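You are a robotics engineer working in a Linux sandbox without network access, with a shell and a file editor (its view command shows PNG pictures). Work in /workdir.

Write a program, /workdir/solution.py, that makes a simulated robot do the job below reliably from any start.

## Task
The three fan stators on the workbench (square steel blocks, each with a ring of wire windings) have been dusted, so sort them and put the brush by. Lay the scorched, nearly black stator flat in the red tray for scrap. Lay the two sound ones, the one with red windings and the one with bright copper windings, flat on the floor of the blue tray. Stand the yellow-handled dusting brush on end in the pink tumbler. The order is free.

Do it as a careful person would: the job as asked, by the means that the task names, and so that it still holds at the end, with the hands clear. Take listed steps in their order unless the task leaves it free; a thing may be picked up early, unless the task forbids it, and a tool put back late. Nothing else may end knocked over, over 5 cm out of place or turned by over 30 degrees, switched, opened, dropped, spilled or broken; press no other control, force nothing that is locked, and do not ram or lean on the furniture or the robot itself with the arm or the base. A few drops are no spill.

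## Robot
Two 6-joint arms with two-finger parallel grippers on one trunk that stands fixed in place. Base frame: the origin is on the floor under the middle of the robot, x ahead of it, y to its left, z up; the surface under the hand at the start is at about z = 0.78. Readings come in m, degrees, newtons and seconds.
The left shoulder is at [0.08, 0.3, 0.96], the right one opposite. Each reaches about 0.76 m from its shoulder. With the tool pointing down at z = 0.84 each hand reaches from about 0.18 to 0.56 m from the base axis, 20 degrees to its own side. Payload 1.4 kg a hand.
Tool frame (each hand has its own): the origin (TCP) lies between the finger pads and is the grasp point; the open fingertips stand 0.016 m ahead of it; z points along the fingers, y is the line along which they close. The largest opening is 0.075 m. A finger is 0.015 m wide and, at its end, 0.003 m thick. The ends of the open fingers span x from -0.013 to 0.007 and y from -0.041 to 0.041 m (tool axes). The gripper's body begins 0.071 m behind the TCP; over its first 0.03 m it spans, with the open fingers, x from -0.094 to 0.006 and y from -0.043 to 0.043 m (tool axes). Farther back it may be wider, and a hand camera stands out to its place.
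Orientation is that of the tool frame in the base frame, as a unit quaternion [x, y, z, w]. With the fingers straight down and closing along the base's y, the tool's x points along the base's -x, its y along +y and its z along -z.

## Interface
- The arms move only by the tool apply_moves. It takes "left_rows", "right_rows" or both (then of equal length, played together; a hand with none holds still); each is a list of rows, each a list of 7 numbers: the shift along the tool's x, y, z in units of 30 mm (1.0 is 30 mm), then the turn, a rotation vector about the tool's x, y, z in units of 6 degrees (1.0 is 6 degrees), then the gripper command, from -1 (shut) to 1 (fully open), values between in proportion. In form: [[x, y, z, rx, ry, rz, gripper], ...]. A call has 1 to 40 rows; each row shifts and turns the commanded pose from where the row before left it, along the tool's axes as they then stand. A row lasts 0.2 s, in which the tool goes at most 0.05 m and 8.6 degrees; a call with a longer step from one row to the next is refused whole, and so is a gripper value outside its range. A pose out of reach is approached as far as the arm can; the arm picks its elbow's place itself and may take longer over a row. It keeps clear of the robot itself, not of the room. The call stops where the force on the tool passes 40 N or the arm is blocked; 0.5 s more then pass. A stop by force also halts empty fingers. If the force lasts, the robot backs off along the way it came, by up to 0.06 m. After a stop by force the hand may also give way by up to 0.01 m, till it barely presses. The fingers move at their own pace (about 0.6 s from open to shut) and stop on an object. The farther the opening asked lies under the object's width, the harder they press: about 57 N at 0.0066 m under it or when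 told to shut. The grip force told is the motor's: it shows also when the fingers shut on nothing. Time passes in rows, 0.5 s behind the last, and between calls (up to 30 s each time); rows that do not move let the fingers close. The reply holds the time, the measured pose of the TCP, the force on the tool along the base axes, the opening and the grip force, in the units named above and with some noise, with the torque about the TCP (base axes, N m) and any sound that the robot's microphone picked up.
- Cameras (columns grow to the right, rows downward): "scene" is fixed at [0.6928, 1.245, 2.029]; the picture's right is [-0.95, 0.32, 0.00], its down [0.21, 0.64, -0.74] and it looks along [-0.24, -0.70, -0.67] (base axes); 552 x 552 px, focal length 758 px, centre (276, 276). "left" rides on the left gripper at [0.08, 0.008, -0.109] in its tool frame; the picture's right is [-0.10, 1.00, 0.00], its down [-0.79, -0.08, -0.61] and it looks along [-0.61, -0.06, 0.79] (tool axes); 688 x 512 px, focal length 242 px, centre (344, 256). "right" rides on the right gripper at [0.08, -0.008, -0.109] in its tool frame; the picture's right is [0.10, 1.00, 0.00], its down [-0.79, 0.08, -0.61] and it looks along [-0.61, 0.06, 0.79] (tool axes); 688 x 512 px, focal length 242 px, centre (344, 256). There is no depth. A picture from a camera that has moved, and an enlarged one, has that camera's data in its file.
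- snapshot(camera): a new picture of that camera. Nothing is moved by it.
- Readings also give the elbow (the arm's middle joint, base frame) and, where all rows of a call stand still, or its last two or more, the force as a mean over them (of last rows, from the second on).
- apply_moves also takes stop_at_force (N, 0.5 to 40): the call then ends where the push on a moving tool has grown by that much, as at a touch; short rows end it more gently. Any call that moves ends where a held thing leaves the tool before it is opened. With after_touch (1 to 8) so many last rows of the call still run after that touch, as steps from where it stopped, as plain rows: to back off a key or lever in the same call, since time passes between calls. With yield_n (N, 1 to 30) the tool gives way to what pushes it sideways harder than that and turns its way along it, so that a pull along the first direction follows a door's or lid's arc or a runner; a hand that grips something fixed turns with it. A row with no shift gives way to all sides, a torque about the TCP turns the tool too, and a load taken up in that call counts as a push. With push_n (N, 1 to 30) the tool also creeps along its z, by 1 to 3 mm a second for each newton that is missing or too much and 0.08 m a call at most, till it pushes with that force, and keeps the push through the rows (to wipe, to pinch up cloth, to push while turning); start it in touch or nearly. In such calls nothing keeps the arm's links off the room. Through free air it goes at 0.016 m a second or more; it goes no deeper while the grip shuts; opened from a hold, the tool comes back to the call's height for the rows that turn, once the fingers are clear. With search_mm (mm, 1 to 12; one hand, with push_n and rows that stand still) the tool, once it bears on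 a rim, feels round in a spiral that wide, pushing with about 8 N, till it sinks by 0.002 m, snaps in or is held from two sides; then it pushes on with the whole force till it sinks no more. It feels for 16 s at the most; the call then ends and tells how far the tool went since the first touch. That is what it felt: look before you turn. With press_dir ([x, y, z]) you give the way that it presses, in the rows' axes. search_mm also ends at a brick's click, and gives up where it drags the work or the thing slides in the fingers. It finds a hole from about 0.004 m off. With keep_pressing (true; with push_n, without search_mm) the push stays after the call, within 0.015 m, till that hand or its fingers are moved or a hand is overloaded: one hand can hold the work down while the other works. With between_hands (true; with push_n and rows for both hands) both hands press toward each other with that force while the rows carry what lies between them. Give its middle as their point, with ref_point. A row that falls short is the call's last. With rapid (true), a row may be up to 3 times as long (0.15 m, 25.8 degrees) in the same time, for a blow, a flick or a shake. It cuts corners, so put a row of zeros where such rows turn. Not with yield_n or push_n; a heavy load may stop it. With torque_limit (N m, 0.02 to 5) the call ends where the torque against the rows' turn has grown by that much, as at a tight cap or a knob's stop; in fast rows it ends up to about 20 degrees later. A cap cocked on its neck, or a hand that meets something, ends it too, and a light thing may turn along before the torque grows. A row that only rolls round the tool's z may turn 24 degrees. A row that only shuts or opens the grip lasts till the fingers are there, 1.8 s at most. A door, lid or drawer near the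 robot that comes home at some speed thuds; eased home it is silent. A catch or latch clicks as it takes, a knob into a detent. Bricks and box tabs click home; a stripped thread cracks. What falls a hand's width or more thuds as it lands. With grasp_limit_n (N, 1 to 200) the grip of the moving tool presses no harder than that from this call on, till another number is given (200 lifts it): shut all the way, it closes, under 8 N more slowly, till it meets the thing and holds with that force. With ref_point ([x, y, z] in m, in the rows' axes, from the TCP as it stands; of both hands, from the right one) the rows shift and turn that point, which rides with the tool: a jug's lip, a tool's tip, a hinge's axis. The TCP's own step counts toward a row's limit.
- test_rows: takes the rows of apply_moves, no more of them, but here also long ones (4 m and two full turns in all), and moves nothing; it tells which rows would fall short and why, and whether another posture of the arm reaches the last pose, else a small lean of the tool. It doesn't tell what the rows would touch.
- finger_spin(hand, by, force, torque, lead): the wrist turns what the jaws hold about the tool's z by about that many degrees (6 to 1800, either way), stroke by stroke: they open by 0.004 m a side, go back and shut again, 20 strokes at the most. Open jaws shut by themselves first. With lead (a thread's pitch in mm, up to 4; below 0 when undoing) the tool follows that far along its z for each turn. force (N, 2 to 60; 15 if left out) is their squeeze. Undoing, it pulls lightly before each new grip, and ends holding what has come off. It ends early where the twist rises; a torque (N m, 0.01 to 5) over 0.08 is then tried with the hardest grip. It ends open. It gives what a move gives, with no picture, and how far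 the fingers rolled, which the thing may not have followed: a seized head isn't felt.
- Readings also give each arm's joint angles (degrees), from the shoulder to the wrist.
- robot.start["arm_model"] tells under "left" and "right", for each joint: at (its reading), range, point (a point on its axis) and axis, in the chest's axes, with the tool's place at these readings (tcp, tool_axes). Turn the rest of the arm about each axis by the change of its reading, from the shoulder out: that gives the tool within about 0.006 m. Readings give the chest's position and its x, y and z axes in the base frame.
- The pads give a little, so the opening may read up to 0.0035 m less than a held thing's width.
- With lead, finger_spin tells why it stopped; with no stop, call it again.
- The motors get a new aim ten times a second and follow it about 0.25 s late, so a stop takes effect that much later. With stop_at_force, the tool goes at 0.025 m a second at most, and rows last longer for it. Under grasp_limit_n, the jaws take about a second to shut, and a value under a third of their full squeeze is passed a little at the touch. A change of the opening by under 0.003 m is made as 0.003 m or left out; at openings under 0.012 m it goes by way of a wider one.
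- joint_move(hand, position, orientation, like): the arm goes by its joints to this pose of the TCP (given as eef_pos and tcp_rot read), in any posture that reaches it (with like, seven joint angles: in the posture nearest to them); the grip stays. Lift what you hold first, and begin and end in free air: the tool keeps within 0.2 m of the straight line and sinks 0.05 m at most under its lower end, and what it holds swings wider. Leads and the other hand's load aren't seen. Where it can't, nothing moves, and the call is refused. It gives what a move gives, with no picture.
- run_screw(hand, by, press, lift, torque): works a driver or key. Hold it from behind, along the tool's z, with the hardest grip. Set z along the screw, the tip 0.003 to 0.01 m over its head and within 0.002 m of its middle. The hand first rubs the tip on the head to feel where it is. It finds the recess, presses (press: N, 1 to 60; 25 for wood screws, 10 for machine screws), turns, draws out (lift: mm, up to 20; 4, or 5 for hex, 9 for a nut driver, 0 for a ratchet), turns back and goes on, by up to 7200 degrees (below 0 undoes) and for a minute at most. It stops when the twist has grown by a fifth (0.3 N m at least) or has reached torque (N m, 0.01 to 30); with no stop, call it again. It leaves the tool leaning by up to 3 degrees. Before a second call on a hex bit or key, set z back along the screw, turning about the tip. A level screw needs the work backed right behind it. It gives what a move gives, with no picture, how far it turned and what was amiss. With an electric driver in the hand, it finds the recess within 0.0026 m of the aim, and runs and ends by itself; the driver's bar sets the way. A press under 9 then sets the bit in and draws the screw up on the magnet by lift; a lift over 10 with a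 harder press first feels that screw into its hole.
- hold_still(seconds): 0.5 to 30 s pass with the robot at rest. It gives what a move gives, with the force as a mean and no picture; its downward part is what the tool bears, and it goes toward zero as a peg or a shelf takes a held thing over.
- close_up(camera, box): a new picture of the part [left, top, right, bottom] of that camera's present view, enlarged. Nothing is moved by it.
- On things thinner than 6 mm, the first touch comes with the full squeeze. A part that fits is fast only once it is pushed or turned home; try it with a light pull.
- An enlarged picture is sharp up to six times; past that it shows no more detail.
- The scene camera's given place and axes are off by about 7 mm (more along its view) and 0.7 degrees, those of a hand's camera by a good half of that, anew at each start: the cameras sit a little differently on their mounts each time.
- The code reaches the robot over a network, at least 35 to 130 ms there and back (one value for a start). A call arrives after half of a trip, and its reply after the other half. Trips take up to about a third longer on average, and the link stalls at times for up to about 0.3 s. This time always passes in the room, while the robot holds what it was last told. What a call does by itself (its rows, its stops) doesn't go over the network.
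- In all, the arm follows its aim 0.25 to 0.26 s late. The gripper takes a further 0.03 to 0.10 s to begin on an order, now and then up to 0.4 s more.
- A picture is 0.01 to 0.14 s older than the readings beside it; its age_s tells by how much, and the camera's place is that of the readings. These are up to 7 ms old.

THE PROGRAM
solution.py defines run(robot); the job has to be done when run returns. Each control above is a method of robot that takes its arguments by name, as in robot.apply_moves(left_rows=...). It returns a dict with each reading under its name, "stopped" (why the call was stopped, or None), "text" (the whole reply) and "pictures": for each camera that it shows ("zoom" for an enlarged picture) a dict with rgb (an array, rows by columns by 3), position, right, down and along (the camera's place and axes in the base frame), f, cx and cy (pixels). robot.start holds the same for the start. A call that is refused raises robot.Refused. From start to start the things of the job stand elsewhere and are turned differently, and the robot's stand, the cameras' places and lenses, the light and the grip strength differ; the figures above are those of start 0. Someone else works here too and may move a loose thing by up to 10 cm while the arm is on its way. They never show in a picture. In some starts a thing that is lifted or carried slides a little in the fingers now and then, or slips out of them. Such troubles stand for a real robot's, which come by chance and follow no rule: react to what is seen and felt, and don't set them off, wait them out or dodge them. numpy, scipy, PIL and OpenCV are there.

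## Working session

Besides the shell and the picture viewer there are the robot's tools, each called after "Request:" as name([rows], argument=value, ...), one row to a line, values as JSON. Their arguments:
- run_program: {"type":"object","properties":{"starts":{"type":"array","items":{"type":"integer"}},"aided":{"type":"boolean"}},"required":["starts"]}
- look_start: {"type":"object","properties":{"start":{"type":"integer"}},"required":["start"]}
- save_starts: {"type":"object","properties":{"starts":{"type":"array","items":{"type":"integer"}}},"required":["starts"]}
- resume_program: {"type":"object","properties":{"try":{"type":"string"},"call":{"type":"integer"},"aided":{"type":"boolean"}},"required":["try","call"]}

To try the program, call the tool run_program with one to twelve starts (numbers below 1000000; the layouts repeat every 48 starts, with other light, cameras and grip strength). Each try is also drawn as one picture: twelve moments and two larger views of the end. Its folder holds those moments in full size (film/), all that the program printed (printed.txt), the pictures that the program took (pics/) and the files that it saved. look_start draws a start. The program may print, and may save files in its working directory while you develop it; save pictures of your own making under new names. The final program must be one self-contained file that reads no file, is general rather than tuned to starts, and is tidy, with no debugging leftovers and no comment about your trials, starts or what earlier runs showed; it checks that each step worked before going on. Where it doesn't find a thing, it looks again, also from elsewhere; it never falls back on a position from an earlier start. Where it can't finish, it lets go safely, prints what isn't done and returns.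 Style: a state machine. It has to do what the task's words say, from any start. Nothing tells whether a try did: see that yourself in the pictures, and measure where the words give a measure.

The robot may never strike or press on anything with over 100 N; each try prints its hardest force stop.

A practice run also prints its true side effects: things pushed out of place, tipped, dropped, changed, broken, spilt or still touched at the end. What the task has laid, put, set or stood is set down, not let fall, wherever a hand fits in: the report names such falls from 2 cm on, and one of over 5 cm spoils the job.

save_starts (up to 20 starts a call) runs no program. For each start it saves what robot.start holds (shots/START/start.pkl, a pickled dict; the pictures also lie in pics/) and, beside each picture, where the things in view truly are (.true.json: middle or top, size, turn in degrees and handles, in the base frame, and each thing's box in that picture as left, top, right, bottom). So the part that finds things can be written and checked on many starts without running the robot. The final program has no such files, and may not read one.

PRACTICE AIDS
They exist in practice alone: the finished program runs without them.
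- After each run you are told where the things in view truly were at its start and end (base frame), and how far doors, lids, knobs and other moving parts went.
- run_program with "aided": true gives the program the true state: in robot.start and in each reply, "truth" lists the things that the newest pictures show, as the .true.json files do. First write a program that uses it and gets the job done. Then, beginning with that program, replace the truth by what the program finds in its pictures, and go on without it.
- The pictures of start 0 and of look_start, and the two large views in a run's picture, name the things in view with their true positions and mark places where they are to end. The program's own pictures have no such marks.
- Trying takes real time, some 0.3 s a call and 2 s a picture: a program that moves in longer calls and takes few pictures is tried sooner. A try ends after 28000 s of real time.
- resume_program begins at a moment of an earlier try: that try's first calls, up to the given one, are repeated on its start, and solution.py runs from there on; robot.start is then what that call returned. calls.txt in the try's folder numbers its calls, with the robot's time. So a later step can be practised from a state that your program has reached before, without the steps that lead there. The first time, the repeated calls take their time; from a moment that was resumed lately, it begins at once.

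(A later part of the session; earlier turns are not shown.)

Request:
run_program(starts=[229,250,251,252,253,254,255,256,257,258,259,260], aided=true)

```text
start 229: the program ran to its end; ended at 391 s after 341 calls; force stops 0; side effects: none; picture: runs/028_start229/film.png
truly, at the start (base frame, m): scorched fan stator middle [0.435, 0.163, 0.802], turned 13.0 degrees; red tray top [0.492, 0.326, 0.783], turned 38.0 degrees; red fan stator middle [0.685, -0.065, 0.799], turned 52.0 degrees; blue tray top [0.502, -0.17, 0.783], turned -27.0 degrees; copper fan stator middle [0.653, 0.08, 0.804], turned -10.0 degrees; yellow dusting brush middle [0.476, 0.089, 0.785], turned -177.0 degrees; pink tumbler middle [0.671, 0.177, 0.829], turned 171.0 degrees; red tray middle [0.492, 0.326, 0.805], turned 38.0 degrees; blue tray middle [0.502, -0.17, 0.794], turned -27.0 degrees; stator bolt middle [0.667, 0.45, 0.783], turned -130.0 degrees; fan rotor middle [0.717, 0.351, 0.796], turned -70.0 degrees; fan regulator board middle [0.73, -0.275, 0.788], turned -86.0 degrees
truly, at the end (base frame, m): scorched fan stator middle [0.494, 0.321, 0.805], turned 38.0 degrees; red fan stator middle [0.534, -0.188, 0.802], turned -24.0 degrees; blue tray top [0.502, -0.17, 0.783], turned -27.0 degrees; copper fan stator middle [0.459, -0.15, 0.806], turned -28.0 degrees; yellow dusting brush middle [0.659, 0.172, 0.859], turned 169.0 degrees; pink tumbler middle [0.671, 0.177, 0.829], turned 171.0 degrees
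truly, parts that move: test key slides from 0 (shut) to 2 (open) mm: -0 at the start, -0 to -0 on the way, -0 at the end; tester power key slides from 0 (shut) to 2 (open) mm: -0 at the start, -0 to -0 on the way, -0 at the end; bench scale tare button slides from 0 (shut) to 2 (open) mm: -0 at the start, -0 to -0 on the way, -0 at the end
All done.
calls 341 t 386.3 real 348 tries {'scorched stator': 1, 'brush': 3, 'copper stator': 2, 'red stator': 3}

start 250: the program ran to its end; ended at 408 s after 415 calls; force stops 0; side effects: none; picture: runs/028_start250/film.png
truly, at the start (base frame, m): scorched fan stator middle [0.228, -0.199, 0.802], turned 53.0 degrees; red tray top [0.43, -0.136, 0.783], turned -140.0 degrees; red fan stator middle [0.243, -0.425, 0.799], turned -28.0 degrees; blue tray top [0.002, -0.497, 0.783], turned 30.0 degrees; copper fan stator middle [0.385, -0.425, 0.804], turned 93.0 degrees; yellow dusting brush middle [0.201, -0.283, 0.785], turned -41.0 degrees; pink tumbler middle [0.353, -0.268, 0.829], turned -166.0 degrees; red tray middle [0.43, -0.136, 0.805], turned -140.0 degrees; blue tray middle [0.002, -0.497, 0.794], turned 30.0 degrees; hank of copper wire middle [0.403, -0.608, 0.786], turned -125.0 degrees; fan rotor middle [0.578, -0.223, 0.796], turned -115.0 degrees; fan regulator board middle [0.145, -0.675, 0.788], turned -131.0 degrees; test key middle [0.537, -0.568, 0.832], slid to -0.0 (shut 0.0, open 0.002); stator bolt middle [0.613, -0.118, 0.783], turned -175.0 degrees; tester power key middle [0.573, -0.604, 0.832], slid to -0.0 (shut 0.0, open 0.002)
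truly, at the end (base frame, m): scorched fan stator middle [0.43, -0.138, 0.805], turned 40.0 degrees; red tray top [0.43, -0.136, 0.783], turned -140.0 degrees; red fan stator middle [-0.035, -0.519, 0.802], turned 118.0 degrees; blue tray top [0.002, -0.497, 0.783], turned 30.0 degrees; copper fan stator middle [0.051, -0.478, 0.806], turned 12.0 degrees; yellow dusting brush middle [0.349, -0.279, 0.859], turned -86.0 degrees; pink tumbler middle [0.354, -0.267, 0.829], turned -166.0 degrees; fan regulator board middle [0.145, -0.675, 0.788], turned -131.0 degrees; blue tray middle [0.002, -0.497, 0.794], turned 30.0 degrees; hank of copper wire middle [0.403, -0.608, 0.786], turned -125.0 degrees; hank of burnt wire middle [0.368, -0.686, 0.786], turned -125.0 degrees; lead of the bench iron middle [0.195, -0.83, 0.786]; bench scale tare button middle [0.395, -0.756, 0.799], slid to -0.0 (shut 0.0, open 0.002); test key middle [0.537, -0.568, 0.832], slid to -0.0 (shut 0.0, open 0.002); station power key middle [0.339, -0.905, 0.87], slid to -0.0 (shut 0.0, open 0.002); blue soldering iron middle [0.178, -0.949, 0.822], turned -45.0 degrees
truly, parts that move: test key slides from 0 (shut) to 2 (open) mm: -0 at the start, -0 to -0 on the way, -0 at the end; tester power key slides from 0 (shut) to 2 (open) mm: -0 at the start, -0 to -0 on the way, -0 at the end; bench scale tare button slides from 0 (shut) to 2 (open) mm: -0 at the start, -0 to -0 on the way, -0 at the end; station power key slides from 0 (shut) to 2 (open) mm: -0 at the start, -0 to -0 on the way, -0 at the end
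All done.
calls 415 t 404.1 real 463 tries {'scorched stator': 1, 'red stator': 1, 'copper stator': 3, 'brush': 1}

start 251: the program ran to its end; ended at 204 s after 192 calls; force stops 0; side effects: none; picture: runs/028_start251/film.png
truly, at the start (base frame, m): scorched fan stator middle [0.373, -0.011, 0.802], turned 19.0 degrees; red tray top [0.407, 0.286, 0.783], turned -177.0 degrees; red fan stator middle [0.57, -0.194, 0.799], turned 36.0 degrees; blue tray top [0.459, -0.38, 0.783], turned 102.0 degrees; copper fan stator middle [0.613, -0.054, 0.804], turned 14.0 degrees; yellow dusting brush middle [0.412, -0.116, 0.785], turned 156.0 degrees; pink tumbler middle [0.564, 0.079, 0.829], turned -99.0 degrees; red tray middle [0.407, 0.286, 0.805], turned -177.0 degrees; blue tray middle [0.459, -0.38, 0.794], turned 102.0 degrees; stator bolt middle [0.567, 0.3, 0.783], turned -130.0 degrees; fan rotor middle [0.617, 0.201, 0.796], turned -70.0 degrees; stator bolt middle [0.613, 0.397, 0.783], turned 20.0 degrees; stator bolt middle [0.635, 0.333, 0.783], turned -60.0 degrees; fan regulator board middle [0.63, -0.425, 0.788], turned -86.0 degrees; fan capacitor middle [0.6, 0.49, 0.787], turned -30.0 degrees; stator bolt middle [0.649, 0.425, 0.783], turned -15.0 degrees
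truly, at the end (base frame, m): scorched fan stator middle [0.409, 0.285, 0.805], turned 92.0 degrees; red tray top [0.407, 0.286, 0.783], turned -177.0 degrees; red fan stator middle [0.466, -0.411, 0.802], turned -75.0 degrees; blue tray top [0.459, -0.38, 0.783], turned 102.0 degrees; copper fan stator middle [0.45, -0.34, 0.806], turned -78.0 degrees; yellow dusting brush middle [0.563, 0.066, 0.858], turned -119.0 degrees; pink tumbler middle [0.564, 0.079, 0.829], turned -99.0 degrees; blue tray middle [0.459, -0.38, 0.794], turned 102.0 degrees; red tray middle [0.407, 0.286, 0.805], turned -177.0 degrees
truly, parts that move: test key slides from 0 (shut) to 2 (open) mm: -0 at the start, -0 to -0 on the way, -0 at the end; bench scale tare button slides from 0 (shut) to 2 (open) mm: -0 at the start, -0 to -0 on the way, -0 at the end; tester power key slides from 0 (shut) to 2 (open) mm: -0 at the start, -0 to -0 on the way, -0 at the end
All done.
calls 192 t 199.1 real 209 tries {'scorched stator': 1, 'red stator': 1, 'copper stator': 1, 'brush': 1}

start 252: the program ran to its end; ended at 226 s after 195 calls; force stops 0; side effects: none; picture: runs/028_start252/film.png
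truly, at the start (base frame, m): scorched fan stator middle [0.433, 0.069, 0.802], turned -110.0 degrees; red tray top [0.465, 0.332, 0.783], turned -37.0 degrees; red fan stator middle [0.59, -0.19, 0.799], turned 95.0 degrees; blue tray top [0.415, -0.307, 0.783], turned -77.0 degrees; copper fan stator middle [0.601, -0.066, 0.804], turned 145.0 degrees; yellow dusting brush middle [0.434, -0.083, 0.785], turned 129.0 degrees; pink tumbler middle [0.607, 0.094, 0.829], turned -115.0 degrees; blue tray middle [0.415, -0.307, 0.794], turned -77.0 degrees; red tray middle [0.465, 0.332, 0.805], turned -37.0 degrees; stator bolt middle [0.617, 0.35, 0.783], turned -130.0 degrees; fan rotor middle [0.667, 0.251, 0.796], turned -70.0 degrees; fan regulator board middle [0.68, -0.375, 0.788], turned -86.0 degrees; stator bolt middle [0.685, 0.383, 0.783], turned -60.0 degrees; fan capacitor middle [0.65, 0.54, 0.787], turned -30.0 degrees
truly, at the end (base frame, m): scorched fan stator middle [0.468, 0.335, 0.805], turned -127.0 degrees; red tray top [0.465, 0.332, 0.783], turned -37.0 degrees; red fan stator middle [0.424, -0.345, 0.802], turned 13.0 degrees; blue tray top [0.415, -0.307, 0.783], turned -77.0 degrees; copper fan stator middle [0.41, -0.262, 0.806], turned 11.0 degrees; yellow dusting brush middle [0.601, 0.106, 0.863], turned 132.0 degrees; pink tumbler middle [0.607, 0.094, 0.829], turned -115.0 degrees; blue tray middle [0.415, -0.307, 0.794], turned -77.0 degrees; red tray middle [0.465, 0.332, 0.805], turned -37.0 degrees
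truly, parts that move: test key slides from 0 (shut) to 2 (open) mm: -0 at the start, -0 to -0 on the way, -0 at the end; tester power key slides from 0 (shut) to 2 (open) mm: -0 at the start, -0 to -0 on the way, -0 at the end
All done.
calls 195 t 222.3 real 225 tries {'scorched stator': 2, 'red stator': 1, 'copper stator': 1, 'brush': 1}

start 253: the program ran to its end; ended at 231 s after 198 calls; force stops 0; side effects: none; picture: runs/028_start253/film.png
truly, at the start (base frame, m): scorched fan stator middle [0.451, 0.087, 0.802], turned 53.0 degrees; red tray top [0.348, 0.262, 0.783], turned 160.0 degrees; red fan stator middle [0.536, -0.124, 0.799], turned 88.0 degrees; blue tray top [0.392, -0.37, 0.783], turned -15.0 degrees; copper fan stator middle [0.537, -0.021, 0.804], turned -8.0 degrees; yellow dusting brush middle [0.316, -0.049, 0.785], turned 86.0 degrees; pink tumbler middle [0.595, 0.097, 0.829], turned -133.0 degrees; red tray middle [0.348, 0.262, 0.805], turned 160.0 degrees; blue tray middle [0.392, -0.37, 0.794], turned -15.0 degrees; stator bolt middle [0.517, 0.35, 0.783], turned -130.0 degrees; fan rotor middle [0.567, 0.251, 0.796], turned -70.0 degrees; fan regulator board middle [0.58, -0.375, 0.788], turned -86.0 degrees; fan capacitor middle [0.55, 0.54, 0.787], turned -30.0 degrees; hank of copper wire middle [0.715, -0.145, 0.786], turned -80.0 degrees; hank of burnt wire middle [0.745, -0.225, 0.786], turned -80.0 degrees; lead of the bench iron middle [0.725, -0.449, 0.786]
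truly, at the end (base frame, m): scorched fan stator middle [0.346, 0.264, 0.805], turned 70.0 degrees; red tray top [0.348, 0.262, 0.783], turned 160.0 degrees; red fan stator middle [0.426, -0.377, 0.802], turned -15.0 degrees; blue tray top [0.392, -0.37, 0.783], turned -15.0 degrees; copper fan stator middle [0.354, -0.358, 0.806], turned -17.0 degrees; yellow dusting brush middle [0.582, 0.086, 0.862], turned -138.0 degrees; pink tumbler middle [0.596, 0.098, 0.829], turned -133.0 degrees; blue tray middle [0.392, -0.37, 0.794], turned -15.0 degrees; red tray middle [0.348, 0.262, 0.805], turned 160.0 degrees
truly, parts that move: bench scale tare button slides from 0 (shut) to 2 (open) mm: -0 at the start, -0 to -0 on the way, -0 at the end; test key slides from 0 (shut) to 2 (open) mm: -0 at the start, -0 to -0 on the way, -0 at the end; tester power key slides from 0 (shut) to 2 (open) mm: -0 at the start, -0 to -0 on the way, -0 at the end; bottom right small parts cabinet drawer slides from 0 (shut) to 125 (open) mm: 0 at the start, 0 to 0 on the way, 0 at the end; third right small parts cabinet drawer slides from 0 (shut) to 125 (open) mm: 0 at the start, 0 to 0 on the way, 0 at the end
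All done.
calls 198 t 225.7 real 223 tries {'scorched stator': 1, 'red stator': 2, 'copper stator': 1, 'brush': 1}

start 254: the program ran to its end; ended at 329 s after 269 calls; force stops 0; side effects: none; picture: runs/028_start254/film.png
truly, at the start (base frame, m): scorched fan stator middle [0.369, 0.125, 0.802], turned -14.0 degrees; red tray top [0.387, 0.303, 0.783], turned 131.0 degrees; red fan stator middle [0.596, -0.122, 0.799], turned -105.0 degrees; blue tray top [0.381, -0.216, 0.783], turned -95.0 degrees; copper fan stator middle [0.438, -0.028, 0.804], turned -107.0 degrees; yellow dusting brush middle [0.395, 0.049, 0.785], turned -6.0 degrees; pink tumbler middle [0.621, 0.128, 0.829], turned -63.0 degrees; red tray middle [0.387, 0.303, 0.805], turned 131.0 degrees; blue tray middle [0.381, -0.216, 0.794], turned -95.0 degrees; stator bolt middle [0.567, 0.4, 0.783], turned -130.0 degrees; fan rotor middle [0.617, 0.301, 0.796], turned -70.0 degrees; fan regulator board middle [0.63, -0.325, 0.788], turned -86.0 degrees; fan capacitor middle [0.6, 0.59, 0.787], turned -30.0 degrees; lead of the bench iron middle [0.775, -0.399, 0.786]; hank of burnt wire middle [0.795, -0.175, 0.786], turned -80.0 degrees; hank of copper wire middle [0.765, -0.095, 0.786], turned -80.0 degrees
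truly, at the end (base frame, m): scorched fan stator middle [0.385, 0.304, 0.805], turned 41.0 degrees; red tray top [0.387, 0.303, 0.783], turned 131.0 degrees; red fan stator middle [0.378, -0.26, 0.802], turned -5.0 degrees; copper fan stator middle [0.382, -0.176, 0.806], turned -96.0 degrees; yellow dusting brush middle [0.638, 0.138, 0.862], turned 39.0 degrees; pink tumbler middle [0.623, 0.127, 0.829], turned -63.0 degrees; red tray middle [0.387, 0.303, 0.805], turned 131.0 degrees
truly, parts that move: test key slides from 0 (shut) to 2 (open) mm: -0 at the start, -0 to -0 on the way, -0 at the end; tester power key slides from 0 (shut) to 2 (open) mm: -0 at the start, -0 to -0 on the way, -0 at the end; bench scale tare button slides from 0 (shut) to 2 (open) mm: -0 at the start, -0 to -0 on the way, -0 at the end
Stopped in LIFT: Stopped('stopped in row 8 (right hand): the held thing left the tool; the commanded pose is now the measured one')
Stopped in CARRY: Stopped('stopped in row 7 (right hand): the held thing left the tool; the commanded pose is now the measured one')
Stopped in LIFT: Stopped('stopped in row 7 (left hand): the held thing left the tool; the commanded pose is now the measured one')
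All done.
calls 269 t 325.6 real 306 tries {'scorched stator': 1, 'copper stator': 2, 'red stator': 3, 'brush': 2}

start 255: the program ran to its end; ended at 256 s after 243 calls; force stops 0; side effects: none; picture: runs/028_start255/film.png
truly, at the start (base frame, m): scorched fan stator middle [0.532, 0.043, 0.802], turned -101.0 degrees; red tray top [0.426, 0.297, 0.783], turned 62.0 degrees; red fan stator middle [0.677, -0.236, 0.799], turned 53.0 degrees; blue tray top [0.45, -0.267, 0.783], turned -87.0 degrees; copper fan stator middle [0.571, -0.043, 0.804], turned -80.0 degrees; yellow dusting brush middle [0.428, -0.11, 0.785], turned 0.0 degrees; pink tumbler middle [0.672, -0.026, 0.829], turned -45.0 degrees; red tray middle [0.426, 0.297, 0.805], turned 62.0 degrees; blue tray middle [0.45, -0.267, 0.794], turned -87.0 degrees; stator bolt middle [0.617, 0.3, 0.783], turned -130.0 degrees; fan rotor middle [0.667, 0.201, 0.796], turned -70.0 degrees; stator bolt middle [0.663, 0.397, 0.783], turned 20.0 degrees; stator bolt middle [0.685, 0.333, 0.783], turned -60.0 degrees; fan regulator board middle [0.68, -0.425, 0.788], turned -86.0 degrees; stator bolt middle [0.699, 0.425, 0.783], turned -15.0 degrees; hank of copper wire middle [0.815, -0.195, 0.786], turned -80.0 degrees
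truly, at the end (base frame, m): scorched fan stator middle [0.426, 0.299, 0.805], turned -71.0 degrees; red tray top [0.426, 0.297, 0.783], turned 63.0 degrees; red fan stator middle [0.445, -0.215, 0.802], turned -178.0 degrees; blue tray top [0.45, -0.267, 0.783], turned -87.0 degrees; copper fan stator middle [0.452, -0.301, 0.806], turned -177.0 degrees; yellow dusting brush middle [0.692, -0.031, 0.862], turned -22.0 degrees; pink tumbler middle [0.674, -0.024, 0.829], turned -45.0 degrees
truly, parts that move: test key slides from 0 (shut) to 2 (open) mm: -0 at the start, -0 to -0 on the way, -0 at the end; tester power key slides from 0 (shut) to 2 (open) mm: -0 at the start, -0 to -0 on the way, -0 at the end; bench scale tare button slides from 0 (shut) to 2 (open) mm: -0 at the start, -0 to -0 on the way, -0 at the end
All done.
calls 243 t 252.1 real 270 tries {'scorched stator': 2, 'copper stator': 1, 'brush': 1, 'red stator': 2}

start 256: the program ran to its end; ended at 777 s after 856 calls; force stops 0; side effects: none; picture: runs/028_start256/film.png
truly, at the start (base frame, m): scorched fan stator middle [0.312, 0.146, 0.802], turned -172.0 degrees; red tray top [0.408, 0.35, 0.783], turned 11.0 degrees; red fan stator middle [0.565, -0.037, 0.799], turned 26.0 degrees; blue tray top [0.398, -0.263, 0.783], turned 177.0 degrees; copper fan stator middle [0.393, -0.009, 0.804], turned 43.0 degrees; yellow dusting brush middle [0.287, 0.004, 0.785], turned -109.0 degrees; pink tumbler middle [0.435, 0.168, 0.829], turned 136.0 degrees; red tray middle [0.408, 0.35, 0.805], turned 11.0 degrees; blue tray middle [0.398, -0.263, 0.794], turned 177.0 degrees; fan rotor middle [0.567, 0.301, 0.796], turned -70.0 degrees; fan regulator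 board middle [0.58, -0.325, 0.788], turned -86.0 degrees; stator bolt middle [0.563, 0.497, 0.783], turned 20.0 degrees; stator bolt middle [0.599, 0.525, 0.783], turned -15.0 degrees; fan capacitor middle [0.55, 0.59, 0.787], turned -30.0 degrees; lead of the bench iron middle [0.725, -0.399, 0.786]; hank of burnt wire middle [0.745, -0.175, 0.786], turned -80.0 degrees
truly, at the end (base frame, m): scorched fan stator middle [0.369, -0.266, 0.805], turned 87.0 degrees; red tray top [0.408, 0.35, 0.783], turned 10.0 degrees; red fan stator middle [0.404, 0.355, 0.802], turned 54.0 degrees; blue tray top [0.395, -0.263, 0.783], turned 177.0 degrees; copper fan stator middle [0.435, -0.267, 0.806], turned -92.0 degrees; yellow dusting brush middle [0.417, 0.163, 0.862], turned -167.0 degrees; pink tumbler middle [0.435, 0.168, 0.829], turned 136.0 degrees; red tray middle [0.408, 0.35, 0.805], turned 10.0 degrees
truly, parts that move: bench scale tare button slides from 0 (shut) to 2 (open) mm: -0 at the start, -0 to -0 on the way, -0 at the end; test key slides from 0 (shut) to 2 (open) mm: -0 at the start, -0 to -0 on the way, -0 at the end; tester power key slides from 0 (shut) to 2 (open) mm: -0 at the start, -0 to -0 on the way, -0 at the end
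All done.
calls 856 t 761.7 real 924 tries {'copper stator': 2, 'brush': 1, 'red stator': 3, 'scorched stator': 4}

start 257: the program ran to its end; ended at 196 s after 193 calls; force stops 0; side effects: none; picture: runs/028_start257/film.png
truly, at the start (base frame, m): scorched fan stator middle [0.421, 0.046, 0.802], turned -51.0 degrees; red tray top [0.385, 0.28, 0.783], turned -45.0 degrees; red fan stator middle [0.619, -0.148, 0.799], turned 170.0 degrees; blue tray top [0.428, -0.336, 0.783], turned -169.0 degrees; copper fan stator middle [0.501, -0.1, 0.804], turned 164.0 degrees; yellow dusting brush middle [0.359, -0.136, 0.785], turned 38.0 degrees; pink tumbler middle [0.647, 0.102, 0.829], turned 56.0 degrees; red tray middle [0.385, 0.28, 0.805], turned -45.0 degrees; blue tray middle [0.428, -0.336, 0.794], turned -169.0 degrees; stator bolt middle [0.567, 0.35, 0.783], turned -130.0 degrees; fan rotor middle [0.617, 0.251, 0.796], turned -70.0 degrees; fan regulator board middle [0.63, -0.375, 0.788], turned -86.0 degrees; fan capacitor middle [0.6, 0.54, 0.787], turned -30.0 degrees; hank of copper wire middle [0.765, -0.145, 0.786], turned -80.0 degrees; lead of the bench iron middle [0.775, -0.449, 0.786]; hank of burnt wire middle [0.795, -0.225, 0.786], turned -80.0 degrees
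truly, at the end (base frame, m): scorched fan stator middle [0.384, 0.284, 0.805], turned -46.0 degrees; red tray top [0.385, 0.28, 0.783], turned -45.0 degrees; red fan stator middle [0.386, -0.344, 0.802], turned -169.0 degrees; blue tray top [0.428, -0.336, 0.783], turned -169.0 degrees; copper fan stator middle [0.47, -0.328, 0.806], turned -170.0 degrees; yellow dusting brush middle [0.638, 0.095, 0.858], turned -153.0 degrees; pink tumbler middle [0.647, 0.102, 0.829], turned 57.0 degrees; blue tray middle [0.428, -0.336, 0.794], turned -169.0 degrees; red tray middle [0.385, 0.28, 0.805], turned -45.0 degrees
truly, parts that move: test key slides from 0 (shut) to 2 (open) mm: -0 at the start, -0 to -0 on the way, -0 at the end; tester power key slides from 0 (shut) to 2 (open) mm: -0 at the start, -0 to -0 on the way, -0 at the end; bench scale tare button slides from 0 (shut) to 2 (open) mm: -0 at the start, -0 to -0 on the way, -0 at the end; bottom right small parts cabinet drawer slides from 0 (shut) to 125 (open) mm: 0 at the start, 0 to 0 on the way, 0 at the end
All done.
calls 193 t 191.4 real 198 tries {'scorched stator': 1, 'copper stator': 1, 'red stator': 1, 'brush': 1}

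start 258: the program ran to its end; ended at 244 s after 221 calls; force stops 0; side effects: none; picture: runs/028_start258/film.png
truly, at the start (base frame, m): scorched fan stator middle [0.377, 0.045, 0.802], turned 78.0 degrees; red tray top [0.406, 0.239, 0.783], turned -104.0 degrees; red fan stator middle [0.564, -0.167, 0.799], turned -9.0 degrees; blue tray top [0.382, -0.338, 0.783], turned 166.0 degrees; copper fan stator middle [0.567, -0.077, 0.804], turned -100.0 degrees; yellow dusting brush middle [0.416, -0.123, 0.785], turned 29.0 degrees; pink tumbler middle [0.501, 0.047, 0.829], turned -89.0 degrees; blue tray middle [0.382, -0.338, 0.794], turned 166.0 degrees; red tray middle [0.406, 0.239, 0.805], turned -104.0 degrees; stator bolt middle [0.517, 0.3, 0.783], turned -130.0 degrees; fan rotor middle [0.567, 0.201, 0.796], turned -70.0 degrees; stator bolt middle [0.563, 0.397, 0.783], turned 20.0 degrees; stator bolt middle [0.585, 0.333, 0.783], turned -60.0 degrees; fan regulator board middle [0.58, -0.425, 0.788], turned -86.0 degrees; stator bolt middle [0.599, 0.425, 0.783], turned -15.0 degrees; fan capacitor middle [0.55, 0.49, 0.787], turned -30.0 degrees
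truly, at the end (base frame, m): scorched fan stator middle [0.413, 0.242, 0.805], turned 78.0 degrees; red tray top [0.406, 0.239, 0.783], turned -104.0 degrees; red fan stator middle [0.338, -0.327, 0.802], turned -13.0 degrees; blue tray top [0.382, -0.338, 0.783], turned 166.0 degrees; copper fan stator middle [0.42, -0.347, 0.806], turned -103.0 degrees; yellow dusting brush middle [0.52, 0.049, 0.862], turned 10.0 degrees; pink tumbler middle [0.501, 0.047, 0.829], turned -89.0 degrees; blue tray middle [0.382, -0.338, 0.794], turned 166.0 degrees
truly, parts that move: bench scale tare button slides from 0 (shut) to 2 (open) mm: -0 at the start, -0 to -0 on the way, -0 at the end; test key slides from 0 (shut) to 2 (open) mm: -0 at the start, -0 to -0 on the way, -0 at the end; tester power key slides from 0 (shut) to 2 (open) mm: -0 at the start, -0 to -0 on the way, -0 at the end
Stopped in LIFT: Stopped('stopped in row 8 (right hand): the held thing left the tool; the commanded pose is now the measured one')
All done.
calls 221 t 239.1 real 247 tries {'scorched stator': 2, 'red stator': 2, 'copper stator': 1, 'brush': 1}

start 259: the program ran to its end; ended at 276 s after 264 calls; force stops 1, the hardest at 40 N; side effects: none; picture: runs/028_start259/film.png
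truly, at the start (base frame, m): scorched fan stator middle [0.308, -0.042, 0.802], turned 76.0 degrees; red tray top [0.397, 0.293, 0.783], turned -24.0 degrees; red fan stator middle [0.561, -0.225, 0.799], turned 95.0 degrees; blue tray top [0.305, -0.415, 0.783], turned 92.0 degrees; copper fan stator middle [0.472, -0.134, 0.804], turned -87.0 degrees; yellow dusting brush middle [0.401, -0.113, 0.785], turned -85.0 degrees; pink tumbler middle [0.479, 0.132, 0.829], turned 171.0 degrees; red tray middle [0.397, 0.293, 0.805], turned -24.0 degrees; stator bolt middle [0.517, 0.3, 0.783], turned -130.0 degrees; blue tray middle [0.305, -0.415, 0.794], turned 92.0 degrees; fan rotor middle [0.567, 0.201, 0.796], turned -70.0 degrees; stator bolt middle [0.563, 0.397, 0.783], turned 20.0 degrees; stator bolt middle [0.585, 0.333, 0.783], turned -60.0 degrees; fan regulator board middle [0.58, -0.425, 0.788], turned -86.0 degrees; fan capacitor middle [0.55, 0.49, 0.787], turned -30.0 degrees; hank of copper wire middle [0.715, -0.195, 0.786], turned -80.0 degrees
truly, at the end (base frame, m): scorched fan stator middle [0.397, 0.291, 0.805], turned 67.0 degrees; red tray top [0.397, 0.293, 0.783], turned -24.0 degrees; red fan stator middle [0.299, -0.379, 0.802], turned 4.0 degrees; blue tray top [0.305, -0.415, 0.783], turned 92.0 degrees; copper fan stator middle [0.304, -0.455, 0.806], turned -178.0 degrees; yellow dusting brush middle [0.468, 0.131, 0.858], turned -151.0 degrees; pink tumbler middle [0.48, 0.133, 0.829], turned 171.0 degrees; blue tray middle [0.305, -0.415, 0.794], turned 92.0 degrees; red tray middle [0.397, 0.293, 0.805], turned -24.0 degrees
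truly, parts that move: bench scale tare button slides from 0 (shut) to 2 (open) mm: -0 at the start, -0 to -0 on the way, -0 at the end; test key slides from 0 (shut) to 2 (open) mm: -0 at the start, -0 to -0 on the way, -0 at the end; tester power key slides from 0 (shut) to 2 (open) mm: -0 at the start, -0 to -0 on the way, -0 at the end
Stopped in CARRY: Stopped('stopped in row 6 (right hand): the held thing left the tool; the commanded pose is now the measured one')
Stopped in RELEASE: Stopped('stopped in row 1 (right hand): the force on the tool passed its limit at 40 N (the readings are from after the stop); the commanded pose is now the measured one')
All done.
calls 264 t 272.7 real 302 tries {'scorched stator': 2, 'red stator': 3, 'copper stator': 1, 'brush': 1}

start 260: the program ran to its end; ended at 228 s after 210 calls; force stops 0; side effects: none; picture: runs/028_start260/film.png
truly, at the start (base frame, m): scorched fan stator middle [0.393, 0.044, 0.802], turned -13.0 degrees; red tray top [0.367, 0.345, 0.783], turned -177.0 degrees; red fan stator middle [0.598, -0.168, 0.799], turned -171.0 degrees; blue tray top [0.379, -0.21, 0.783], turned 179.0 degrees; copper fan stator middle [0.635, -0.029, 0.804], turned -129.0 degrees; yellow dusting brush middle [0.474, -0.083, 0.785], turned 15.0 degrees; pink tumbler middle [0.48, 0.08, 0.829], turned -84.0 degrees; red tray middle [0.367, 0.345, 0.805], turned -177.0 degrees; blue tray middle [0.379, -0.21, 0.794], turned 179.0 degrees; stator bolt middle [0.567, 0.35, 0.783], turned -130.0 degrees; fan rotor middle [0.617, 0.251, 0.796], turned -70.0 degrees; fan regulator board middle [0.63, -0.375, 0.788], turned -86.0 degrees; stator bolt middle [0.635, 0.383, 0.783], turned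 -60.0 degrees; fan capacitor middle [0.6, 0.54, 0.787], turned -30.0 degrees; hank of copper wire middle [0.765, -0.145, 0.786], turned -80.0 degrees; hank of burnt wire middle [0.795, -0.225, 0.786], turned -80.0 degrees
truly, at the end (base frame, m): scorched fan stator middle [0.362, 0.345, 0.805], turned 92.0 degrees; red tray top [0.367, 0.345, 0.783], turned -178.0 degrees; red fan stator middle [0.42, -0.212, 0.802], turned 179.0 degrees; blue tray top [0.379, -0.21, 0.783], turned 179.0 degrees; copper fan stator middle [0.338, -0.209, 0.806], turned 149.0 degrees; yellow dusting brush middle [0.5, 0.08, 0.862], turned -8.0 degrees; pink tumbler middle [0.482, 0.082, 0.829], turned -84.0 degrees; red tray middle [0.367, 0.345, 0.805], turned -178.0 degrees
truly, parts that move: test key slides from 0 (shut) to 2 (open) mm: -0 at the start, -0 to -0 on the way, -0 at the end; tester power key slides from 0 (shut) to 2 (open) mm: -0 at the start, -0 to -0 on the way, -0 at the end; station power key slides from 0 (shut) to 2 (open) mm: -0 at the start, -0 to -0 on the way, -0 at the end; bench scale tare button slides from 0 (shut) to 2 (open) mm: -0 at the start, -0 to -0 on the way, -0 at the end
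All done.
calls 210 t 223.7 real 230 tries {'scorched stator': 1, 'red stator': 2, 'copper stator': 1, 'brush': 1}
```

```bash
cd /workdir/dev; python3 brief.py '028*25[069]'; python3 brief.py '028*229'; python3 brief.py '028*254'
```

```text
== 028_start250

14 scorched r 0.6 10  to red | g619 31fit:scorched0.39 sT[-1,-4,-1] t-1/-6 REL[1,1,1]
49 red r 1.5 0  to blue | g599 sT[1,-2,-1] sT[2,-1,0] t1/-6 REL[-3,1,1]
88 copper r 1.8 15  to blue | g619 109load[14,0,25][-1,-1,1]gap0.0585 sT[12,-1,9] 118settleF[-7,1,-6][0,1,0] 118CAR 119load[14,0,25][-1,-1,1]gap0.0585 126load[14,0,25][-1,-1,1]gap0.0585 sT[0,-2,0] 135settleF[-7,0,-8][0,1,0] 135CAR 136load[14,0,25][-1,-1,1]gap0.0585 138load[14,0,25][-1,-1,1]gap0.0585 sT[1,-3,-1] 147settleF[-7,0,-8][0,1,0] 147CAR 148load[14,0,25][-1,-1,1]gap0.0585 151load[14,0,25][-1,-1,1]gap0.0585 sT[1,-2,0] 160settleF[-6,1,-7][0,1,0] 160CAR 161load[14,0,25][-1,-1,1]gap0.0585 168load[14,0,25][-1,-1,1]gap0.0585 sT[5,-1,2] 177settleF[-8,1,-8][0,1,0] 177CAR 178load[14,0,25][-1,-1,1]gap0.0585 184settleF[1,0,-47][0,0,0] 190settleF[0,-1,-51][0,0,0] t22/-58 REL[28,11,23] 201fit:copper0.18 201sightF:copper
212 copper r 1.8 15  to blue | g619 231settleF[-17,1,-18][0,3,-2] sT[-2,-11,1] 241settleF[-28,4,-17][0,4,0] 241CAR 248settleF[-26,4,-21][0,4,0] sT[1,-8,2] 252CAR 259settleF[-28,5,-21][0,4,-1] sT[-3,-10,-2] 263CAR 270settleF[-27,4,-19][0,4,0] sT[1,-2,-1] 274CAR 281settleF[-27,3,-20][0,4,0] sT[2,-9,3] 285CAR 293settleF[-1,0,-30][2,2,0] 299settleF[0,1,-23][2,1,0] t12/-40 REL[-1,-5,5]
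317 brush r 0.6 -15 [40,0,12]  to tumbler | t0/-12 g249 sT[5,1,4] t-5/-15 REL[-1,-2,-9]
367 copper r 2.1 20  to blue | g622 389fit:blue0.37 389sightF:blue 390fit:copper0.34 sT[-8,-10,-5] t-3/-12 REL[7,11,2]
== 028_start256
 16found1s:redtr[-9,53] 28found5l: 55found5r:copst[-16,3],scost[295,-111],redst[13,32],brubr[-17,4]
56 copper r 1.2 0  to blue | 59fit:copper0.11 59sightF:copper 59REC 116found2s:redtr[-9,52] 154found5s:
154 brush l 0.4 -5 [37,0,11]  to tumbler | t1/-13 g251 sT[7,9,-3] 177fit:tumbler0.3 t6/-6 REL[-3,-7,9] 211found5s:brubr[28,10]tilt74 254found6l:
255 copper r 2.0 0  to blue | g619 sT[3,3,-1] t0/-6 REL[0,-4,3] 312found5s:
312 red r 1.8 30 [-16,0,4]  to blue | g6 330fit:red0.25 sF[5,6,-4] t-3/-6 REL[-5,-9,0] 368found5s:brubr[25,8]tilt74
368 scorched l 2.1 40  to red | 371fit:scorched0.0 371sightF:scorched 371REC 402found5s: 441found4l:blutr[20,-6],scost[37,-426],redst[89,-13]
442 scorched r 4.5 0  to None | 445fit:scorched0.28 445sightF:scorched 445REC 462found5s: 478found6r:tumtu[-41,-30],redtr[-12,-33],blutr[11,4],scost[37,-408],brubr[-40,-29]tilt76
479 scorched r 4.0 15  to None | g6 495load[7,0,-4][1,-1,0]gap0.06 497load[7,0,-4][1,-1,0]gap0.06 sT[80,-220,75] t-5/-6 REL[-85,225,0] 535found5s:scost[81,-233] 561found6r:tumtu[-34,-18],redtr[15,151],blutr[10,10],scost[76,-230],brubr[-6,-13]tilt74 586found6l:scost[-5,-385]tilt88
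587 red r 3.3 10  to blue | 593fit:red0.15 593sightF:red 593REC 610found5s:scost[81,-233] 624found6r:tumtu[-19,-9],redtr[-15,15],scost[79,-232] 639found5l:scost[87,-235],brubr[12,-1]tilt83 652found3r:scost[86,-227] 715found7l:blutr[47,0],redst[-85,232],scost[175,-405],copst[-43,113]tilt31
716 scorched l 0.6 25  to red | g6 731fit:red0.4 733fit:scorched0.41 sT[86,215,80] t1/-6 REL[-92,-211,-3] 785found4s:
785 red r 2.0 25  to blue | g619 sT[-55,-601,51] sT[-46,-615,49] t3/-12 REL[48,613,0] 856found5s:redst[-32,-615]
== 028_start259

13 scorched l 0.5 0  to red | 17sightF:scorched 17REC
27 red r 1.0 20  to blue | g597 44<STOP stopped in row 6 (right hand): the held thing left the tool; the > 44REC
54 copper r 1.2 5  to blue | g62 sT[5,2,6] sT[3,0,3] t7/-12 REL[-2,1,3]
98 scorched l 1.3 0  to red | g62 118fit:scorched0.0 sF[-2,3,-1] t2/-6 REL[2,-3,1]
137 red r 1.5 15  to blue | g597 sT[3,1,3] t3/-18 REL[-2,-6,1] 164<STOP stopped in row 1 (right hand): the force on the tool passed its l> 164REC
175 brush r 0.4 -10 [39,0,12]  to tumbler | t3/-11 g251 sT[0,0,-1] t-11/-30 REL[3,3,-9]
226 red r 2.5 10  to blue | g601 sT[2,3,1] t2/-6 REL[-2,-3,1]
== 028_start229

13 scorched l 0.5 5  to red | g62 sT[1,0,-2] t-1/-6 REL[-1,-1,1]
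51 brush l 1.9 5 [37,0,11]  to None | 57fit:brush0.01 57sightF:brush 57REC
67 brush l 2.0 15 [40,0,12]  to None | t-1/-15 g248 sT[1,-2,-4] sT[-1,-1,-6] t-6/-19 REL[2,1,1]
105 brush l 0.4 -10 [39,0,12]  to tumbler | t2/-11 g248 sT[4,1,-3] t-12/-25 REL[0,0,-9]
152 copper l 4.7 50 [-14,0,25] DRAG [-26,-15] to None | g t-3/-20
183 copper l 3.8 45 [-16,0,4]  to blue | g62 202load[-1,-1,0][0,10,-1]gap0.062 sT[4,-4,-3] 208load[-1,-1,0][0,10,-1]gap0.062 sT[4,-4,-2] t-1/-6 REL[-6,4,5]
233 red r 7.9 55 [-4,-15,19] DRAG [-39,-22] to None | g t1/-10
263 red r 5.3 50 [-12,-7,20] DRAG [-104,60] to None | g t-4/-19
294 red r 3.0 35 [-16,0,4]  to blue | g601 309load[3,-2,1][2,11,1]gap0.0597 sT[-2,-4,-2] 314load[3,-2,1][2,11,1]gap0.0597 sT[4,-4,-2] t2/-6 REL[-4,6,2]
== 028_start254

14 scorched l 0.5 0  to red | g618 sT[3,0,0] t2/-6 REL[-4,1,2]
51 copper r 1.3 10  to blue | g618 65<STOP stopped in row 8 (right hand): the held thing left the tool; the > 65REC
75 copper r 2.0 5  to blue | g621 sT[-1,0,0] t0/-6 REL[-2,-1,1]
109 red r 1.2 35  to blue | g602 122<STOP stopped in row 7 (right hand): the held thing left the tool; the > 122REC
133 brush l 1.3 5 [35,0,11]  to tumbler | t1/-7 g251 144<STOP stopped in row 7 (left hand): the held thing left the tool; the c> 144REC
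154 brush l 2.1 5 [35,0,11]  to tumbler | t0/-16 g251 sT[0,0,-4] t-13/-24 REL[4,0,-8]
199 red r 4.2 50 [-14,0,20] DRAG [-52,-30] to None | g t-8/-22
230 red r 1.5 40  to blue | g599 sT[-1,4,1] t1/-6 REL[1,-5,0]
```

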